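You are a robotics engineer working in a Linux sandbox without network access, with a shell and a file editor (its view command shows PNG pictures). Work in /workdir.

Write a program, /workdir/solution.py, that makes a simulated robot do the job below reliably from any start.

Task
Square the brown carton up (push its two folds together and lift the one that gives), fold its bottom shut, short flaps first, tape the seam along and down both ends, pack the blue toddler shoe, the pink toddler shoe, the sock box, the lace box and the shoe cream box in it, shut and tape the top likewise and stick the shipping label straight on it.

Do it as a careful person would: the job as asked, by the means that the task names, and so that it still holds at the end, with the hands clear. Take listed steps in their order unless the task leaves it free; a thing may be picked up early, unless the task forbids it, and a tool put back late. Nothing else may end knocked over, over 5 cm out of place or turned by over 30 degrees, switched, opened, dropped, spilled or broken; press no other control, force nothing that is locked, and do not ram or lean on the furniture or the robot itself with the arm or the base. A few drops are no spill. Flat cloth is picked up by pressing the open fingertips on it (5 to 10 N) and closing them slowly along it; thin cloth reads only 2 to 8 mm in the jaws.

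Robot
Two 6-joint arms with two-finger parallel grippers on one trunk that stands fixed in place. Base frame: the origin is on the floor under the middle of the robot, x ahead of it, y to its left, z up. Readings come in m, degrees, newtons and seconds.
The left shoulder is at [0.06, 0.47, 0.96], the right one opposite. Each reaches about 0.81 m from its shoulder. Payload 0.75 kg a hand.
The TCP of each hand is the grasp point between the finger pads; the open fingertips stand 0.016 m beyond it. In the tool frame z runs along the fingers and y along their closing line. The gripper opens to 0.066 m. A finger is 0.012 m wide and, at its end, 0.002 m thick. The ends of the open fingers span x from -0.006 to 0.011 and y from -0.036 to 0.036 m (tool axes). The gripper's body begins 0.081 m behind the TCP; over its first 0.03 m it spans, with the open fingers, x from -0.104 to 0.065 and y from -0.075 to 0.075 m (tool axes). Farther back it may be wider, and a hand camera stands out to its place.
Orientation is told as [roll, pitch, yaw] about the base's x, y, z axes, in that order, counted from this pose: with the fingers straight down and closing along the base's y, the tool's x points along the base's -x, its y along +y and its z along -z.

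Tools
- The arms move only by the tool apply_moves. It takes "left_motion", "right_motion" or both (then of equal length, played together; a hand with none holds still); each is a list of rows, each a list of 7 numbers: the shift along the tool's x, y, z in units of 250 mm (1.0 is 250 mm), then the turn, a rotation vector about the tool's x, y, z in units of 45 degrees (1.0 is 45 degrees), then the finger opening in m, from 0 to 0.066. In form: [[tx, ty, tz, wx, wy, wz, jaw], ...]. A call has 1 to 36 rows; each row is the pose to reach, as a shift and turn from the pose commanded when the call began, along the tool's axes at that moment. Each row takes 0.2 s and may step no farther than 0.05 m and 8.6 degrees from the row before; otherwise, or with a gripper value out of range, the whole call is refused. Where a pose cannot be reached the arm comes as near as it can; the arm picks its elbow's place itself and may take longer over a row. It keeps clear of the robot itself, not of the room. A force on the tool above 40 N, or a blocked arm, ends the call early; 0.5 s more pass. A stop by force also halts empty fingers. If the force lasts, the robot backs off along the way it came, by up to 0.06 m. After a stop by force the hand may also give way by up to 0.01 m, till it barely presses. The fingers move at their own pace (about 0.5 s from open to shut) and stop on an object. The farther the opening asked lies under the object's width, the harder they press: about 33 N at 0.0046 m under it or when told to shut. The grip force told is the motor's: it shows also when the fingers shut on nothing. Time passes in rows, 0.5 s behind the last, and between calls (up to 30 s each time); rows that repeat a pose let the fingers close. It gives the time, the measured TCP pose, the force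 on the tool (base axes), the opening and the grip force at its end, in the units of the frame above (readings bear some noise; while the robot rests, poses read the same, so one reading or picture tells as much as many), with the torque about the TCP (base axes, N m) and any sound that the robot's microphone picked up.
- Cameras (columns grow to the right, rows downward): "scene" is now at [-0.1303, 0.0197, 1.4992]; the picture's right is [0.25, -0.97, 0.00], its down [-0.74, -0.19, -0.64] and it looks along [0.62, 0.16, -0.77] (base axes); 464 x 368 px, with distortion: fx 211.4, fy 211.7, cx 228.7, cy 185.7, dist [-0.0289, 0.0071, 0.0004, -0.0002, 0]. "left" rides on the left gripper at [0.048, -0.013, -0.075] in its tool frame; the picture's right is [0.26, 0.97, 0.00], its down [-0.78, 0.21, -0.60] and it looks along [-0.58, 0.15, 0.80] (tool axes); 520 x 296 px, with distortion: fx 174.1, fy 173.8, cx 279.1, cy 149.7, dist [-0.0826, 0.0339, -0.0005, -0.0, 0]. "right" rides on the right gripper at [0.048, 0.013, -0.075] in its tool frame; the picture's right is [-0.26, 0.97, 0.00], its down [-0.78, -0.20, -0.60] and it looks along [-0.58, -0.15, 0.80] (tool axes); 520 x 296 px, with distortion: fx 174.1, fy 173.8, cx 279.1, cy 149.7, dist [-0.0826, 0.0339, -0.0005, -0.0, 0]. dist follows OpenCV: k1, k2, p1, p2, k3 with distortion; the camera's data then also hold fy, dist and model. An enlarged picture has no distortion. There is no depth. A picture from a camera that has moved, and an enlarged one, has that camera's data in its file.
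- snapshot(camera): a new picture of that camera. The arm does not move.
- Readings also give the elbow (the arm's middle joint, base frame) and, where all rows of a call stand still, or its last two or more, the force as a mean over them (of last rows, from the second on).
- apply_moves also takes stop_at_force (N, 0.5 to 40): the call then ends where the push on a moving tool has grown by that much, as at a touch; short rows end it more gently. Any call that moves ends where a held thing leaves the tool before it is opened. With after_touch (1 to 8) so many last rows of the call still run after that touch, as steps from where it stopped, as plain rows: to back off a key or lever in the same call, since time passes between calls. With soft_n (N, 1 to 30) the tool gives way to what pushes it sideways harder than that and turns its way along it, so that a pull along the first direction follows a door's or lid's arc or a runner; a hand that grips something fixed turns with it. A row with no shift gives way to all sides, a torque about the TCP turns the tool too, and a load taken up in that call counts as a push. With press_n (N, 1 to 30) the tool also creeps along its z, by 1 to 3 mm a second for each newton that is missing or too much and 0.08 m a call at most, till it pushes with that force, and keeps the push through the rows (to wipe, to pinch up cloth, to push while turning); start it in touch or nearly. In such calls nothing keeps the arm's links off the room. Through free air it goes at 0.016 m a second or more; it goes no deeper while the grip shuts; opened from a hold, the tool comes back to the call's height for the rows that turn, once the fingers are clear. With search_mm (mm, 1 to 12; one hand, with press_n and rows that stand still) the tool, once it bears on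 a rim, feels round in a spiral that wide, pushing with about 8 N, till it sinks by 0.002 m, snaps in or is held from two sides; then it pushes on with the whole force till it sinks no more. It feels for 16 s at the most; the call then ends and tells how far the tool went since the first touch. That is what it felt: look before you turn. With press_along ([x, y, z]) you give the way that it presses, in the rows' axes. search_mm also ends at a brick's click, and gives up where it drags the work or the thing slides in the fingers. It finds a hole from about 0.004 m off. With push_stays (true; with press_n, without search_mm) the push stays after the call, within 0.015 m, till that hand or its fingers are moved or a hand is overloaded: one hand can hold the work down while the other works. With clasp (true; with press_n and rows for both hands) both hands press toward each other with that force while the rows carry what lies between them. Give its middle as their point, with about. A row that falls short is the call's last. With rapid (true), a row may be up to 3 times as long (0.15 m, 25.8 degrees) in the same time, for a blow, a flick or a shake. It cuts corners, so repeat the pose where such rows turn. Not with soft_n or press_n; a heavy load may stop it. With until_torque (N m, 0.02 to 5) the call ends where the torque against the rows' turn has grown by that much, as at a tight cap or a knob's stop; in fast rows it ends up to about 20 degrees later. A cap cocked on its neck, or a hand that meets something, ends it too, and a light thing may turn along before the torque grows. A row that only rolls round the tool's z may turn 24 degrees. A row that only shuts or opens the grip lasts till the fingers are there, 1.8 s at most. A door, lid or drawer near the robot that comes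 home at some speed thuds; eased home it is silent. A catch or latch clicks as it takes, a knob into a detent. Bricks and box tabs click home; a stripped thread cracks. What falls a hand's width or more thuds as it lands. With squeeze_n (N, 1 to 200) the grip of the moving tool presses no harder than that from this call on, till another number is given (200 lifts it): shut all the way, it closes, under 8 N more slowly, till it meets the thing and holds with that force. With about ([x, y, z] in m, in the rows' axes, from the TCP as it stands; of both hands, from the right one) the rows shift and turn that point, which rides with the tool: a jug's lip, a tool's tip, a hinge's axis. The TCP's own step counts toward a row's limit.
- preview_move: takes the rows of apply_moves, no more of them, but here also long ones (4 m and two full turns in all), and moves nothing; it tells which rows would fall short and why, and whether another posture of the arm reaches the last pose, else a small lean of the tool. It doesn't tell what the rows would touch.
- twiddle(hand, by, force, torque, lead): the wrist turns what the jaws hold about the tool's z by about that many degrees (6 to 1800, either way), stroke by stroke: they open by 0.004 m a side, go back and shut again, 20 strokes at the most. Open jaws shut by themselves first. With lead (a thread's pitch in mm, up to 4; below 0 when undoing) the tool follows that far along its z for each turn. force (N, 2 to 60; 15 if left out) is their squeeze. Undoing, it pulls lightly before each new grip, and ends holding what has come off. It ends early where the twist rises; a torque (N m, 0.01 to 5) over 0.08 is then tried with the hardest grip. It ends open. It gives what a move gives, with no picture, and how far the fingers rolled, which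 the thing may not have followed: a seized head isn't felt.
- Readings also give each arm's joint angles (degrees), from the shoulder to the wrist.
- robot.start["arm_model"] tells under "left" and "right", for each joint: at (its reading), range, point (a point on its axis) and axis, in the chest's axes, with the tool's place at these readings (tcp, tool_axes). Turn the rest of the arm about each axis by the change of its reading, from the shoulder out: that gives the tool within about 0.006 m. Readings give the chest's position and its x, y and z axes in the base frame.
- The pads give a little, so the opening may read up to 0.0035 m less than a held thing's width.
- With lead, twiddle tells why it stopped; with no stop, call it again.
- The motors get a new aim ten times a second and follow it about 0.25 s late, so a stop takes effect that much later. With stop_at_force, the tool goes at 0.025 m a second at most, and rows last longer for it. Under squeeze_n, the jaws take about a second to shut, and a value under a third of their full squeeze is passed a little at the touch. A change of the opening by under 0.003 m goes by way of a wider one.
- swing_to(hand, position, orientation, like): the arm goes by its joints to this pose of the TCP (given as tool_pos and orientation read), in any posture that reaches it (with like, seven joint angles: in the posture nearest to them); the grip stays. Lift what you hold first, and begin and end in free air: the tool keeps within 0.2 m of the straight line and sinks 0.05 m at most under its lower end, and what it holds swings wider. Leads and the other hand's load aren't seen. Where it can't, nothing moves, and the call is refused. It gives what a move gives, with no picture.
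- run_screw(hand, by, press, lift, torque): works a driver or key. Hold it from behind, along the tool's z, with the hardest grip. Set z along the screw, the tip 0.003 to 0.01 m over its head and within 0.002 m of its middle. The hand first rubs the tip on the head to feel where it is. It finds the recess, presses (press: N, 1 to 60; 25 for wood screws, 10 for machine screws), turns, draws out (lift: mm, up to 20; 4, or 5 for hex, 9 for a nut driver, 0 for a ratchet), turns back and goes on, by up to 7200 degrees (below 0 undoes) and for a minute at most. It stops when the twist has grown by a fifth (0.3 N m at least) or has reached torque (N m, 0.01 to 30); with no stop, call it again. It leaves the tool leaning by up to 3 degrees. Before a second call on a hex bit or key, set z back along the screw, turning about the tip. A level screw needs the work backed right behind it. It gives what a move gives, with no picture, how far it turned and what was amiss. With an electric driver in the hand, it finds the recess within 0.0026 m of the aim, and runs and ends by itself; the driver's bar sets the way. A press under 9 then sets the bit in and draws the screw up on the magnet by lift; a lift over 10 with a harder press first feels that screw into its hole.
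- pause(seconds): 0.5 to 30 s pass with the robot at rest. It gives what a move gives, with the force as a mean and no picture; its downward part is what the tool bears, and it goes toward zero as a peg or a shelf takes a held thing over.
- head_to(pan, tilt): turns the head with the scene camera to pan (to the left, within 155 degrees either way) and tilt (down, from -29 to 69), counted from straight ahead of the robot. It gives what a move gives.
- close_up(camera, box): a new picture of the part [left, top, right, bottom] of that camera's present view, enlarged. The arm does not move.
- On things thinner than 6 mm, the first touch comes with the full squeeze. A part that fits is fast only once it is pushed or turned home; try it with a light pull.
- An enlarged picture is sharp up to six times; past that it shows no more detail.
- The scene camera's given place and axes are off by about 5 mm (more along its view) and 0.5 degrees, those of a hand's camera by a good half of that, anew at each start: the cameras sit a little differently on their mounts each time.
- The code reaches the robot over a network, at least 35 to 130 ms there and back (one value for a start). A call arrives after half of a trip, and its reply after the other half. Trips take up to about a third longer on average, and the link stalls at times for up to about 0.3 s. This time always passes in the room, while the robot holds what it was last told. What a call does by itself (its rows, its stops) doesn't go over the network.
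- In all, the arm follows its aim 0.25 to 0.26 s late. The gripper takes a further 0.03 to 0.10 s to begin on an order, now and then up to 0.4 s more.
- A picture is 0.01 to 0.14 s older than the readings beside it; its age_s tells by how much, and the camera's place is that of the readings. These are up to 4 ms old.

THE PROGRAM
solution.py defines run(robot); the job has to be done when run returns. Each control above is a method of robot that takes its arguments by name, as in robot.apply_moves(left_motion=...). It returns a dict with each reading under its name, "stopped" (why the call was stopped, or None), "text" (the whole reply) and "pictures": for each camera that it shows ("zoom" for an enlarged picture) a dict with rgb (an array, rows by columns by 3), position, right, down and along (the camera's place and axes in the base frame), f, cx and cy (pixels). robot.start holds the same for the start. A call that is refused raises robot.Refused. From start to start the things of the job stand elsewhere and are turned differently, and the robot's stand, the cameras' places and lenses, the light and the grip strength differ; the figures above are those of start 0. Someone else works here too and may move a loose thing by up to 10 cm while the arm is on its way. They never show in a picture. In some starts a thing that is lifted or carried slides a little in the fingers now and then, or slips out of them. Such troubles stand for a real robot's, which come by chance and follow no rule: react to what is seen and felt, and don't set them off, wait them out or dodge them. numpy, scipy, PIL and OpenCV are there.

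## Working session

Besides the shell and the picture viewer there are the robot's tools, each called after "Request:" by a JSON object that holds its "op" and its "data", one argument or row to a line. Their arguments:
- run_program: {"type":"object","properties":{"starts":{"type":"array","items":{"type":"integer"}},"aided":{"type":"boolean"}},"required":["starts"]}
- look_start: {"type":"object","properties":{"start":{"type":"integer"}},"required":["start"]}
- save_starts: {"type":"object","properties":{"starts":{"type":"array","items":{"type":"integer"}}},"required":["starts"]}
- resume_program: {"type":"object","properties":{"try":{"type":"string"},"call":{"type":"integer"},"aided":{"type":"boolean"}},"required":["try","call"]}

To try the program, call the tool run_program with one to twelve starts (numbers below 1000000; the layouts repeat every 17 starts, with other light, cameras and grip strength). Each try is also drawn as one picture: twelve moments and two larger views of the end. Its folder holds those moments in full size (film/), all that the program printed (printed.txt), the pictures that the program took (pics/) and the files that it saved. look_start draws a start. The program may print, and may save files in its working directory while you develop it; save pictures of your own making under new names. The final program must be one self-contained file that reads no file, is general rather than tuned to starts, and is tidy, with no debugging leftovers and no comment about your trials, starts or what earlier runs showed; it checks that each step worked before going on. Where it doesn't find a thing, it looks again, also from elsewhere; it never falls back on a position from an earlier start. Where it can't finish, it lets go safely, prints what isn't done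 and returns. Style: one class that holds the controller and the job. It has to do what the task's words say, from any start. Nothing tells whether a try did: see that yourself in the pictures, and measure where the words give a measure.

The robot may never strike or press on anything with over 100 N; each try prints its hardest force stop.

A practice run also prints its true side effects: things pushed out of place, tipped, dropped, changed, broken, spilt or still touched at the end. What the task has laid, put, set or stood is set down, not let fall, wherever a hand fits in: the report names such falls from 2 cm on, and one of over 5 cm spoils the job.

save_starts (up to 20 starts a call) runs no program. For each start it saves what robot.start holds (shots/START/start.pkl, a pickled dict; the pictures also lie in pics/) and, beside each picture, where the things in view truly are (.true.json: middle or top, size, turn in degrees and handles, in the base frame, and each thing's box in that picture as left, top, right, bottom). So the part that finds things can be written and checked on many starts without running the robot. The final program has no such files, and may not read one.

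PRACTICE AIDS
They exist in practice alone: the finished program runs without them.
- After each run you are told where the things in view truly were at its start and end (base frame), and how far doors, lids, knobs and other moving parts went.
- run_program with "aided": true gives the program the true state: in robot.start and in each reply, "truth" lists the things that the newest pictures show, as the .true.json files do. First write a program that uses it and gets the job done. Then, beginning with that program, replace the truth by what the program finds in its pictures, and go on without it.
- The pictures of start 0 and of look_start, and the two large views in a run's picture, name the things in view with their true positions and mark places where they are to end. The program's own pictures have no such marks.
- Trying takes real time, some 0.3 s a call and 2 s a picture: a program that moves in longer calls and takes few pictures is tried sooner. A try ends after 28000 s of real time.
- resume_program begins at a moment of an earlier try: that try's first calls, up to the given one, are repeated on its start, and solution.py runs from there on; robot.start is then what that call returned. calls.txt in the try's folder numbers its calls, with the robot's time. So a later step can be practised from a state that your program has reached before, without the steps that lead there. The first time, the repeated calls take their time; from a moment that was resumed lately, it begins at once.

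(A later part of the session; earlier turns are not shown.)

```bash
cd /workdir && ls && wc base.py dev.py && nproc
```

```text
__pycache__
aa.py
an1.py
an2.py
an3.py
an4.py
base.py
base_ctx11.py
base_ctx9.py
base_old.py
build.py
d.sh
dev.py
dryall.py
ed.py
exp25.py
exp26.py
exp29.py
exp32.py
exp33.py
exp34.py
exp38.py
exp49.py
exp51.py
exp52.py
exp54.py
exp55.py
exp57.py
exp58.py
exp65.py
exp72.py
final.py
gf.py
gp.py
k1.py
k2.py
k3.py
k4.py
lay.py
lg
lib.py
mont.py
pics
runs
shots
sj
smoke.py
sol_all.py
sol_tape.py
solution.py
st.py
start0
t1.py
t2.py
t3.py
t4.py
t5.py
t6.py
t7.py
v1.py
v2.py
v3.py
zs.py
 1453  9279 75059 base.py
  323  1292 20444 dev.py
 1776 10571 95503 total
2
```

```bash
cd /workdir && sed -n 1,520p base.py
```

```text
import re
from collections import namedtuple
from contextlib import suppress
from itertools import product

import cv2
import numpy as np
from scipy.optimize import least_squares, minimize
from scipy.spatial.transform import Rotation as Rot

X, Y, Z = np.eye(3)
DOWN = np.diag([-1.0, 1.0, -1.0])
HANDS = ("left", "right")
SIDE = {"left": 1, "right": -1}
LIMITS = np.array([[-175, 175], [-104, 70], [2, 178], [-175, 175], [-105, 126], [-175, 175.0]])
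STIFFNESS = np.array([72, 300, 250, 70, 110, 20.0])
FRICTION = np.array([0.27, 0.52, 0.52, 0.22, 0.15, 0.38])
SAG = np.array([0, 2.2, 1.8, 5.7, 4.8, 0])
FINGERTIP = np.array([0.0025, 0, 0.016])
TABLE = 0.74
DECK = 0.183, 0.835  # front edge and height of the robot's own deck
SHOULDER = {hand: np.array([0.06, 0.47 * g, 0.96]) for hand, g in SIDE.items()}
# Points on the open hand in tool axes: fingers, rail, hand camera, the housing opposite and the wrist.
HAND = np.array([[x, s * y, z] for s in (1, -1) for x, y, z in (
    (-6, 35, 16), (11, 35, 16), (-13, 42, -6), (15, 42, -6), (-20, 49, -28), (19, 49, -28), (-26, 56, -50), (22, 56, -50),
    (30, 75, -72), (0, 75, -72), (-30, 75, -72), (30, 25, -72), (-30, 25, -72), (60, 22, -64), (60, 22, -85),
    (-105, 22, -90), (35, 30, -150), (35, 30, -200))]) / 1000

# Where a hand is to be, how wide its jaws are, and the force with which it pushes there.
Pose = namedtuple("Pose", "p axes jaw push twist", defaults=(None, 0 * X, 0 * X))
# A thing's reference point and axes.
Place = namedtuple("Place", "p axes")
# A picture with its camera's place, axes, focal length and centre, and the kind of each pixel.
View = namedtuple("View", "rgb p axes f centre kinds", defaults=(None,))


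def vec(*a):
    return np.array(a, float)


def unit(v):
    return np.asarray(v, float) / np.linalg.norm(v)


def turn(axis, degrees):
    return cv2.Rodrigues(unit(axis) * np.radians(degrees))[0]


def angle_between(a, b):
    return np.degrees(np.arccos(np.clip(((a * b).sum() - 1) / 2, -1, 1)))


def cs(degrees):
    return np.cos(np.radians(degrees)), np.sin(np.radians(degrees))


def frame(along, closing):
    """Tool axes with the fingers along one direction, closing as nearly as can be along another."""
    z = unit(along)
    y = unit(closing - z * (closing @ z))
    return np.column_stack([np.cross(y, z), y, z])


def aimed(heading, pitch):
    """Tool axes with the fingers pointing to a heading and down by a pitch, closing level."""
    return turn(Z, heading) @ turn(Y, pitch - 90) @ DOWN


def tip(point, axes, jaw=None, push=0 * X):
    """The tool pose that puts the fingertips' middle at a point."""
    return Pose(point - 0.016 * axes[:, 2], axes, jaw, push)


def within(place, *point):
    return place.p + place.axes @ point


def forward(hand, q):
    """Tool place, tool axes and each joint's (point, axis) at these joint angles."""
    g = SIDE[hand]
    p, axes, joints = SHOULDER[hand], np.eye(3), []
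    links = (0 * X, vec(0.06, 0, 0.3), 0.2 * X, 0.1 * X, 0.1 * X, 0.1 * X)
    for a, axis, link in zip(q - vec(0, 0, 90, 0, 0, 0), (-g * Z, Y, Y, -g * X, Y, -g * X), links):
        joints.append((p, axes @ axis))
        axes = axes @ turn(axis, a)
        p = p + axes @ link
    return p, axes @ turn(Y, -90) @ DOWN, joints


def inverse(hand, p, axes):
    """The two wrist postures that reach a tool pose; none if it is too far."""
    g = SIDE[hand]
    w = p - 0.2 * axes[:, 2] - SHOULDER[hand]
    d = np.linalg.norm(w)
    if not 0.05 < d < 0.604:
        return []
    waist = np.degrees(np.arctan2(w[1], w[0]))
    upper = np.degrees(np.arccos(w[2] / d) - np.arccos((0.0036 + d * d) / (0.6119 * d)))
    fore = upper + 90 - np.degrees(np.arccos((0.1836 - d * d) / 0.18356))
    wrist = (turn(Z, waist) @ turn(Y, fore)).T @ axes @ DOWN @ turn(Y, 90)
    pitch = np.degrees(np.arccos(np.clip(wrist[0, 0], -1, 1)))
    return [vec(-g * waist, upper - 11.31, fore + 101.31 - upper,
                -g * np.degrees(np.arctan2(s * wrist[1, 0], -s * wrist[2, 0])), s * pitch,
                -g * np.degrees(np.arctan2(s * wrist[0, 1], s * wrist[0, 2]))) for s in (1, -1)]


def margin(q):
    return min((q - LIMITS[:, 0]).min(), (LIMITS[:, 1] - q).min())


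def nearest(hand, p, axes, q):
    """The posture for a tool pose that follows on from q, or None."""
    return min(inverse(hand, p, axes), key=lambda s: np.abs(s - q).sum(), default=None)


def eased(hand, pose, pivot=0.016 * Z, most=15):
    """The pose, leaned toward the shoulder about a point of the tool as far as its reach asks for."""
    shoulder, point = SHOULDER[hand], pose.p + pose.axes @ pivot
    for _ in range(2 * most):
        wrist = pose.p - 0.2 * pose.axes[:, 2]
        if np.linalg.norm(wrist - shoulder) < 0.595 and inverse(hand, pose.p, pose.axes)[0][1] < 64:
            break
        axes = turn(np.cross(wrist - point, shoulder - point), 0.5) @ pose.axes
        pose = pose._replace(p=point - axes @ pivot, axes=axes)
    return pose


def reaching(hand, pose, bend=0):
    """The least twisted posture for a pose, with the wrist bent down (1) or up (-1) if asked; or None."""
    postures = [q for q in inverse(hand, pose.p, pose.axes) if margin(q) > 3 and q[4] * bend >= 0]
    return min(postures, key=lambda q: abs(q[3]) + 0.3 * abs(q[5]), default=None)


def lowest(hand, q):
    p, axes, _ = forward(hand, q)
    return p[2] + (HAND @ axes[2]).min()


def arched(hand, start, end):
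    """Nine postures from start to end, with the shoulder raised where the hand would sag."""
    way = np.linspace(start, end, 9)
    for q, height in zip(way[1:-1], np.linspace(lowest(hand, start), lowest(hand, end), 9)[1:]):
        while lowest(hand, q) < height and q[1] > -90:
            q[1] -= 1
    return way


def rows_needed(hand, start, end):
    """How many rows an even turn of the joints from one posture to another takes."""
    pieces = 1 + int(np.abs(end - start).max() / 15)
    tools = [forward(hand, q) for q in np.linspace(start, end, pieces + 1)]
    return int(np.ceil(pieces * max(max(1, np.linalg.norm(b[0] - a[0]) / 0.032, angle_between(a[1], b[1]) / 6.1)
                                    for a, b in zip(tools, tools[1:]))))


def between(a, b, t):
    """The pose a share t of the straight way from a to b."""
    return Pose(a.p + t * (b.p - a.p), a.axes @ (Rot.from_matrix(a.axes.T @ b.axes) ** t).as_matrix(),
                a.jaw if b.jaw is None else b.jaw, a.push + t * (b.push - a.push), a.twist + t * (b.twist - a.twist))


def lag(hand, q, sense, pose):
    """How far the soft joints, rubbing in this sense, stay behind their orders under this pose's push."""
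    p, axes, joints = forward(hand, q)
    lever = vec(*[np.cross(p - 0.12 * axes[:, 2] - point, axis)[2] for point, axis in joints])
    torque = vec(*[axis @ (np.cross(p - point, pose.push) + pose.twist) for point, axis in joints])
    return sense * FRICTION - SAG * lever + np.degrees(torque / STIFFNESS)


def as_view(picture):
    axes = Rot.from_matrix(np.column_stack([picture[k] for k in ("right", "down", "along")])).as_matrix()
    return View(picture["rgb"], vec(*picture["position"]), axes, picture["f"], vec(picture["cx"], picture["cy"]))


def project(view, points):
    local = (points - view.p) @ view.axes
    return view.centre + view.f * local[..., :2] / local[..., 2:]


def at_height(view, pixels, z):
    """Where the rays through these pixels reach a height."""
    rays = np.insert((pixels - view.centre) / view.f, 2, 1, axis=-1) @ view.axes.T
    return view.p + rays * (z - view.p[2]) / rays[..., 2:]


def remounted(view, error):
    """The view of a camera that sits off by this shift (mm) and turn (degrees)."""
    return view._replace(p=view.p + view.axes @ error[:3] / 1000,
                         axes=view.axes @ Rot.from_rotvec(error[3:], degrees=True).as_matrix())


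def opened(mask, size):
    """A mask without the parts that are thinner than size."""
    return cv2.morphologyEx(mask.astype(np.uint8), cv2.MORPH_OPEN, np.ones((size, size))) > 0


def blobs(mask):
    """The pixels of each connected part of a mask, the largest first."""
    count, labels = cv2.connectedComponents(mask.astype(np.uint8))
    order = 1 + np.argsort(-np.bincount(labels.ravel(), minlength=count)[1:])
    return [np.argwhere(labels == i)[:, ::-1] for i in order[:12]]


# Kinds of pixel: ranges of hue, saturation and brightness against the bench. Later ones go first.
KINDS = {
    "hidden": (0, 0, 0, 0, 0, 0), "other": (0, 360, 0, 1, 0, 2), "bench": (0, 360, 0, 0.2, 0.55, 2), "white": (0, 360, 0, 0.2, 1.12, 2),
    "dark": (0, 360, 0, 1, 0, 0.55), "violet": (200, 360, 0.15, 1, 0.25, 2), "blue": (185, 215, 0.15, 0.6, 0.85, 2),
    "pink": (335, 380, 0.15, 0.5, 0.8, 2), "brown": (22, 46, 0.16, 1, 0.2, 2), "tape": (24, 42, 0.54, 1, 0.2, 2),
    "red": (350, 371, 0.48, 1, 0.3, 2), "orange": (11, 25, 0.5, 1, 0.4, 2), "yellow": (44, 68, 0.3, 1, 0.5, 2),
    "green": (110, 157, 0.3, 1, 0.25, 2)}
# A convex piece of a thing: the kinds of pixel that speak for it, those that say nothing, and its weight.
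Part = namedtuple("Part", "corners fitting neutral weight", defaults=("dark", 1))


def kinds(rgb, bench):
    ceiling = min(1.15, 253 / bench.max())
    relative = cv2.GaussianBlur(np.minimum(rgb / bench, ceiling).astype(np.float32), None, 0.6)
    hue, saturation, value = cv2.split(cv2.cvtColor(relative, cv2.COLOR_RGB2HSV))
    value = np.maximum(value, (rgb / bench).mean(axis=2))
    found = np.zeros(hue.shape, np.uint8)
    for i, (h0, h1, s0, s1, v0, v1) in enumerate(KINDS.values()):
        found[((hue - h0) % 360 <= h1 - h0) & (saturation >= s0) & (saturation <= s1) & (value >= v0) & (value <= v1)] = i
    return found


def uncovered(view, joints):
    """The pixels of a scene view that the robot's deck, forearms and the bodies of its hands leave free."""
    free = (at_height(view, np.indices(view.rgb.shape[1::-1]).T, DECK[1])[..., 0] > DECK[0]).astype(np.uint8, order="C")
    for hand, q in joints.items():
        p, axes, pivots = forward(hand, q)
        pieces = [p + block(*spans) @ axes.T for spans in (
            ([-0.035, 0.03], [-0.075, 0.075], [-0.092, -0.072]), ([-0.105, 0], [-0.022, 0.022], [-0.135, -0.09]),
            ([-0.035, 0.035], [-0.03, 0.03], [-0.22, -0.07]))]
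        pieces.append(np.vstack([pivots[i][0] + block(*[[-0.025, 0.025]] * 3) for i in (2, 4)]))
        for piece in pieces:
            cv2.fillConvexPoly(free, cv2.convexHull(project(view, piece).clip(-3e4, 3e4).astype(np.int32)), 0)
    return free > 0


def sorted_out(view, bench, shown):
    """The view with the kinds of its shown pixels, judged against the bench as this very picture shows it."""
    pale = view.rgb[among("bench white")[kinds(view.rgb, bench)] & shown]
    own = np.median(pale, axis=0) if len(pale) > 20000 else bench
    return view._replace(kinds=shown * kinds(view.rgb, own * np.sqrt(bench.sum() / own.sum())))


def among(names):
    return np.array([kind in names for kind in KINDS])


def block(xs, ys, zs):
    return np.array(list(product(xs, ys, zs)), float)


def drum(x, y, rx, ry, zs):
    return np.array([(x + rx * c, y + ry * s, z) for c, s in map(cs, range(0, 360, 20)) for z in zs])


def tally(view, parts, place):
    """For each part, drawn over the ones before it, how many pixels of each kind it covers."""
    outlines = [project(view, place.p + part.corners @ place.axes.T) for part in parts]
    every, size = np.vstack(outlines), view.kinds.shape[::-1]
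    low = np.clip(every.min(axis=0), 0, np.subtract(size, 1)).astype(int)
    high = np.clip(every.max(axis=0) + 2, low + 1, size).astype(int)
    seen = view.kinds[low[1]:high[1], low[0]:high[0]]
    drawn = np.zeros(seen.shape, np.uint8)
    for i, outline in enumerate(outlines):
        cv2.fillConvexPoly(drawn, cv2.convexHull((16 * (outline - low)).clip(-1e5, 1e5).astype(np.int32)), i + 1, shift=4)
    return cv2.calcHist([drawn, seen.copy()], [0, 1], None, [len(parts), len(KINDS)], [1, len(parts) + 1, 0, len(KINDS)])


def worth(parts):
    return np.array([p.weight * (2.0 * among(p.fitting) + (among(p.neutral + " hidden") & ~among(p.fitting)) - 1) for p in parts])


def fit(view, model, guesses, doubt=0):
    """The numbers for which model(numbers), parts and their place, fits best; a step of 1 is a small change."""
    values = worth(model(guesses[0])[0])

    def score(x):
        return (tally(view, *model(x)) * values).sum() - np.sum(doubt * x * x)

    def climb(x):
        for step in (8, 3):
            x = minimize(lambda x: -score(x), x, method="Nelder-Mead", options=dict(
                initial_simplex=x + step * np.eye(len(x) + 1, len(x)), xatol=0.2, fatol=50, maxfev=120 * len(x))).x
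        return x

    return max(map(climb, sorted(guesses, key=score)[-4:]), key=score)


def likeness(view, parts, place):
    """Of the weighted pixels that the parts cover, the shares that speak for them and against them."""
    counts, values = tally(view, parts, place), worth(parts)
    whole = 1 + counts.sum(axis=1) @ [part.weight for part in parts]
    return (counts * values.clip(0)).sum() / whole, (counts * (-values).clip(0)).sum() / whole


def nudged(place, x):
    """A place shifted on the bench by x[0], x[1] millimetres and turned by x[2] half degrees."""
    return Place(place.p + vec(x[0], x[1], 0) / 1000, turn(Z, x[2] / 2) @ place.axes)


def shoe(colour):
    sole = np.vstack([drum(-0.05, 0, 0.029, 0.02, [0]), drum(0.026, 0, 0.048, 0.029, [0.002])])
    welt, collar = sole * (0.95, 0.85, 1) + 0.023 * Z, drum(-0.046, 0, 0.028, 0.015, [0.076, 0.079])
    vamp = np.vstack([drum(-0.016, 0, 0.002, 0.007, [0.073]), drum(0.047, 0, 0.02, 0.012, [0.037])])
    return Thing(colour, [
        Part(np.vstack([drum(0, 0, 0.105, 0.05, [0]), drum(-0.04, 0, 0.055, 0.035, [0.09])]), "bench white", "brown", 0.5),
        Part(sole, "dark violet red", "brown"),
        Part(np.vstack([sole + 0.008 * Z, sole + 0.023 * Z]), "white bench", "blue", 0.5),
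        Part(np.vstack([welt, vamp]), "dark violet", "white blue"),
        Part(np.vstack([welt[:18], collar]), "dark violet", "white blue pink"),
        Part(collar, colour, "white bench violet", 5),
        Part(drum(-0.046, 0, 0.019, 0.008, [0.079]), "white", "bench " + colour, 1.5)],
        [block([-0.08, 0.08], [-0.03, 0.03], [0, 0.04]), block([-0.08, 0.025], [-0.02, 0.02], [0, 0.083])])


def packet(colour, length, width, height):
    body = block([-length / 2, length / 2], [-width / 2, width / 2], [0, height])
    return Thing(colour, [Part(body, colour, "dark brown tape red other white"),
                          Part(body[1::2] * (0.8, 0.8, 1), colour, " ".join(KINDS))], [body])


def carton(legs, rack, flaps):
    """A carton racked off square by some degrees, its upper flaps folded by these angles, its lower ones open or shut."""
    across, along = turn(Z, rack) @ X * (0.085 + 0.0035 * cs(rack)[0]), (0.1255 + 0.003 * cs(rack)[0]) * Y
    corners = [along - across, along + across, across - along, -across - along]
    pieces = [[corner - depth * Z for corner in corners for depth in (0.001, 0.196 if legs else 0.114)]]
    for a, b, angle, hinge in zip(corners, corners[1:] + corners[:1], flaps, (-0.005, -0.001) * 2):
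        flap = turn(a - b, -angle) @ Z * 0.084
        pieces.append([end + hinge * Z + out for end in (a, b) for out in (0, flap)])
    return [Part(np.array(piece), "brown tape", "dark violet orange other yellow") for piece in pieces]


def drooping(slope, droop):
    """The label, held at a slope by its near end and drooping by some degrees more at its far end."""
    slopes = slope + droop * vec(0.15, 0.7, 0.95, 1)
    line = np.cumsum([-0.057 * X] + [turn(Y, a) @ X * 0.0285 for a in slopes], axis=0)
    return [LABEL[0]._replace(corners=np.array([p + y * Y for p in ends for y in (-0.038, 0.038)]))
            for ends in zip(line, line[1:])]


def lying(fold, rack):
    """The place of a carton that lies on a long wall, bottom to the robot, from that of its left fold."""
    c, s = cs(rack)
    return Place(within(fold, -0.0573, 0.085 * s - 0.127, 0.002 + 0.0865 * c), fold.axes @ turn(Y, -90))


def gap(points, place, body):
    """How far the nearest of some points keeps off a block that stands at a place."""
    local = (points - place.p) @ place.axes
    return np.maximum(body[0] - local, local - body[-1]).max(axis=1).min()


def footprint(place, body, rim=0):
    spans = [np.linspace(body[0, i] - rim, body[-1, i] + rim, 9) for i in (0, 1)]
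    return place.p + block(*spans, [0]) @ place.axes.T


# What to look for: a telling colour, the parts, the blocks that it fills, the height of its place, the width of a
# close-up, the area where it can be and how far it can be turned. A good's x runs along its length.
Thing = namedtuple("Thing", "colour parts bodies height field area turned",
                   defaults=((), TABLE, 0.3, ((0.15, -0.75), (0.68, 0.3)), 180))
GOODS = {"blue shoe": shoe("blue"), "pink shoe": shoe("pink"), "sock box": packet("orange", 0.08, 0.048, 0.032),
         "lace box": packet("yellow", 0.07, 0.04, 0.024), "shoe cream box": packet("green", 0.06, 0.042, 0.034)}
FLAT = [Part(block([-0.139, 0.139], [-0.422, 0], [0.004, 0.011]), "brown", "dark violet other yellow")]
LABEL = [Part(block([-0.057, 0.057], [-0.038, 0.038], [0]), "white", "bench", 3)]
FEEDER = [Part(block([-0.05, 0.1], [-0.08, 0.08], [-0.075, 0]), "bench white", "brown", 0.5),
          Part(block([-0.033, 0.085], [-0.06, 0.06], [-0.075, 0]), "dark violet", "")] + LABEL
GUN = [Part(np.vstack([drum(0.141, -0.05, 0.012, 0.012, [-0.024, 0.024]), block([0.082], [0.036], [-0.024, 0.024])]),
            "tape", "dark brown violet bench", 0),
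       Part(drum(0.035, 0.011, 0.054, 0.054, [-0.024, 0.024]), "tape", "dark brown red orange violet"),
       Part(drum(0.035, 0.011, 0.037, 0.037, [0.026]), "red", "dark orange violet"),
       Part(block([-0.153, -0.033], [-0.03, -0.006], [-0.016, 0.016]), "red", "dark orange pink violet")]
THINGS = {**GOODS,
          "flat carton": Thing("brown", FLAT, field=0.7, area=((0.2, -0.2), (0.65, 0.55)), turned=60),
          "tape gun": Thing("red", GUN, height=0.769, field=0.45, area=((0.15, 0.2), (0.75, 0.85))),
          "label": Thing("white", FEEDER, height=0.815, area=((0.45, 0.1), (0.9, 0.6)), turned=70)}
# Where the carton stands while its bottom is taped, while it is packed, while its top is taped and at the end.
UPENDED = Place(vec(0.35, 0.085, 0.938), turn(Z, -44))
PACKING = Place(vec(0.355, 0.02, 0.855), turn(Z, -31))
CLOSING = Place(vec(0.367, 0.093, 0.855), turn(Z, -26))
LABELLING = Place(vec(0.365, -0.01, 0.855), turn(Z, -25))
# The tape gun's axes run to its nose, toward its roll and out of the side that lies up.
GUN_GRIP = vec(-0.05, -0.018, -0.012)
GUN_ROLLER = vec(0.141, -0.05, 0)
GUN_SLANT = turn(Y, -41) @ turn(Z, 180) @ DOWN
GUN_WEIGHT = 3.5 * Z
GUN_READY = 0.2, 0.05, 10, (0, 0), -0.08, 0, 2  # beside the carton, as gun_at takes it


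def intrusion(name, place, rooms):
    """How far a good at a place reaches into any of some blocks at their places."""
    points = np.vstack([footprint(place, body) + body[-1, 2] * Z for body in GOODS[name].bodies])
    return -min(gap(points, *room) for room in rooms)


def bench_colour(view):
    u, v = project(view, block(np.arange(0.3, 0.6, 0.01), np.arange(-0.25, 0.55, 0.01), [TABLE])).astype(int).T
    colours = view.rgb[v, u] + 1.0
    return np.median(colours[colours[:, 2] >= np.percentile(colours[:, 2], 60)], axis=0)


def follow(view, parts, place):
    """The place near a known one where the parts fit best."""
    return nudged(place, fit(view, lambda x: (parts, nudged(place, x)), [np.zeros(3)]))


def search(view, thing, area):
    """The best place for a thing, tried about the pixels of its colour within an area of the bench; or None."""
    mark = [part for part in thing.parts if part.fitting == thing.colour][0].corners.mean(axis=0)
    points = at_height(view, np.argwhere(among(thing.colour)[view.kinds])[:, ::-1], thing.height + mark[2])
    points = points[((points[:, :2] > area[0]) & (points[:, :2] < area[1])).all(axis=1)]
    if len(points) < 8:
        return None
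    chance, origin = np.random.default_rng(0), Place(thing.height * Z, np.eye(3))
    guesses = [np.r_[1000 * (point - turn(Z, yaw) @ mark)[:2] + chance.normal(0, 10, 2), 2 * yaw]
               for point, yaw in zip(chance.choice(points, 2500), thing.turned * chance.uniform(-1, 1, 2500))]
    return nudged(origin, fit(view, lambda x: (thing.parts, nudged(origin, x)), guesses))


def convincing(view, parts, place, least=0.08):
    agreeing, against = likeness(view, parts, place)
    return agreeing > least and against < 0.6 * agreeing


def redness(view, box, points):
    """How much redder some points on the carton's middle plane look than the board to both sides of them."""
    tint = cv2.GaussianBlur(np.log(view.rgb + 8.0) @ (1, -0.75, -0.25), None, 2.5)
    pixels = project(view, box.p + np.array([points + x * X for x in (0, -0.052, 0.052)]) @ box.axes.T)
    middle, *sides = cv2.remap(tint, pixels.astype(np.float32), None, cv2.INTER_LINEAR)
    return middle - np.percentile(sides, 60)


def heading(place):
    return np.degrees(np.arctan2(place.axes[1, 0], place.axes[0, 0]))


def close(a, b, distance, degrees):
    """Whether two places lie within a distance, with their lengths in line within some degrees."""
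    return np.linalg.norm(a.p - b.p) < distance and abs((heading(a) - heading(b) + 90) % 180 - 90) < degrees


def partway(a, b, t):
    return Place(*between(Pose(*a), Pose(*b), t)[:2])


def together(steps):
    """Each hand's way, from a list of the poses of both."""
    return {h: [step[h] for step in steps] for h in steps[0]}


def demand(condition, complaint):
    if not condition:
        raise RuntimeError(complaint)


class Packer:
    def __init__(self, robot):
        self.robot = robot
        self.reading = robot.start
        self.offset = {h: np.zeros(6) for h in HANDS}
        self.mount = np.zeros(6)
        self.scene = as_view(robot.start["pictures"]["scene"])
        self.sent = {h: self.as_read(h) for h in HANDS}
        self.aim = {h: Pose(*self.measured(h), 0.066) for h in HANDS}
        self.sense = {h: np.zeros(6) for h in HANDS}
        self.drift = {h: np.zeros(6) for h in HANDS}
        self.astray = set(HANDS)
        self.bench = self.box = self.flaps = self.held = self.gun_spot = self.gun_home = None
        self.carrying = ()
        self.heard = ""
        self.floor = {h: 0.002 for h in HANDS}
        self.places = {}

    # ---- arms ----

    def call(self, name, **arguments):
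        reply = getattr(self.robot, name)(**arguments)
        if "left_tool_pos" in reply:
            self.reading = reply
        self.heard += str(reply.get("heard", ""))
        return reply

    def as_read(self, hand):
        axes = Rot.from_euler("xyz", self.reading[hand + "_orientation"], degrees=True).as_matrix()
        return np.array(self.reading[hand + "_tool_pos"]), axes @ DOWN

    def joints(self, hand):
        return np.delete(self.reading[hand + "_joint angles"], 2) + self.offset[hand]

    def measured(self, hand):
        return forward(hand, self.joints(hand))[:2]

    def tip_of(self, hand):
        return within(Place(*self.measured(hand)), 0, 0, 0.016)

    def width(self, hand):
        return self.reading[hand + "_gripper_width"]

    def order(self, hand, q, sense, pose):
        """The tool pose to ask for so that the joints truly come to rest at q."""
        return forward(hand, q - self.offset[hand] - self.drift[hand] + lag(hand, q, sense, pose))[:2]

    def settle(self, *hands):
        """Let hands that touch nothing come to rest, and learn how far off their aim they do."""
        self.call("pause", seconds=0.6)
        for h in hands:
            miss = self.joints(h) - self.posture(h)
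            if np.abs(miss).max() < 5:
                self.drift[h] = self.drift[h] + 0.7 * miss

    def realign(self, hand):
        """Give an arm its order outright; at first and after a motion was cut short, that is only roughly known."""
        self.drift[hand] = np.zeros(6)
        p, axes = self.order(hand, self.posture(hand), self.sense[hand], self.aim[hand])
        with suppress(self.robot.Refused):
            self.call("swing_to", hand=hand, position=p.tolist(), like=self.reading[hand + "_joint angles"],
                      orientation=Rot.from_matrix(axes @ DOWN).as_euler("xyz", degrees=True).tolist())
```

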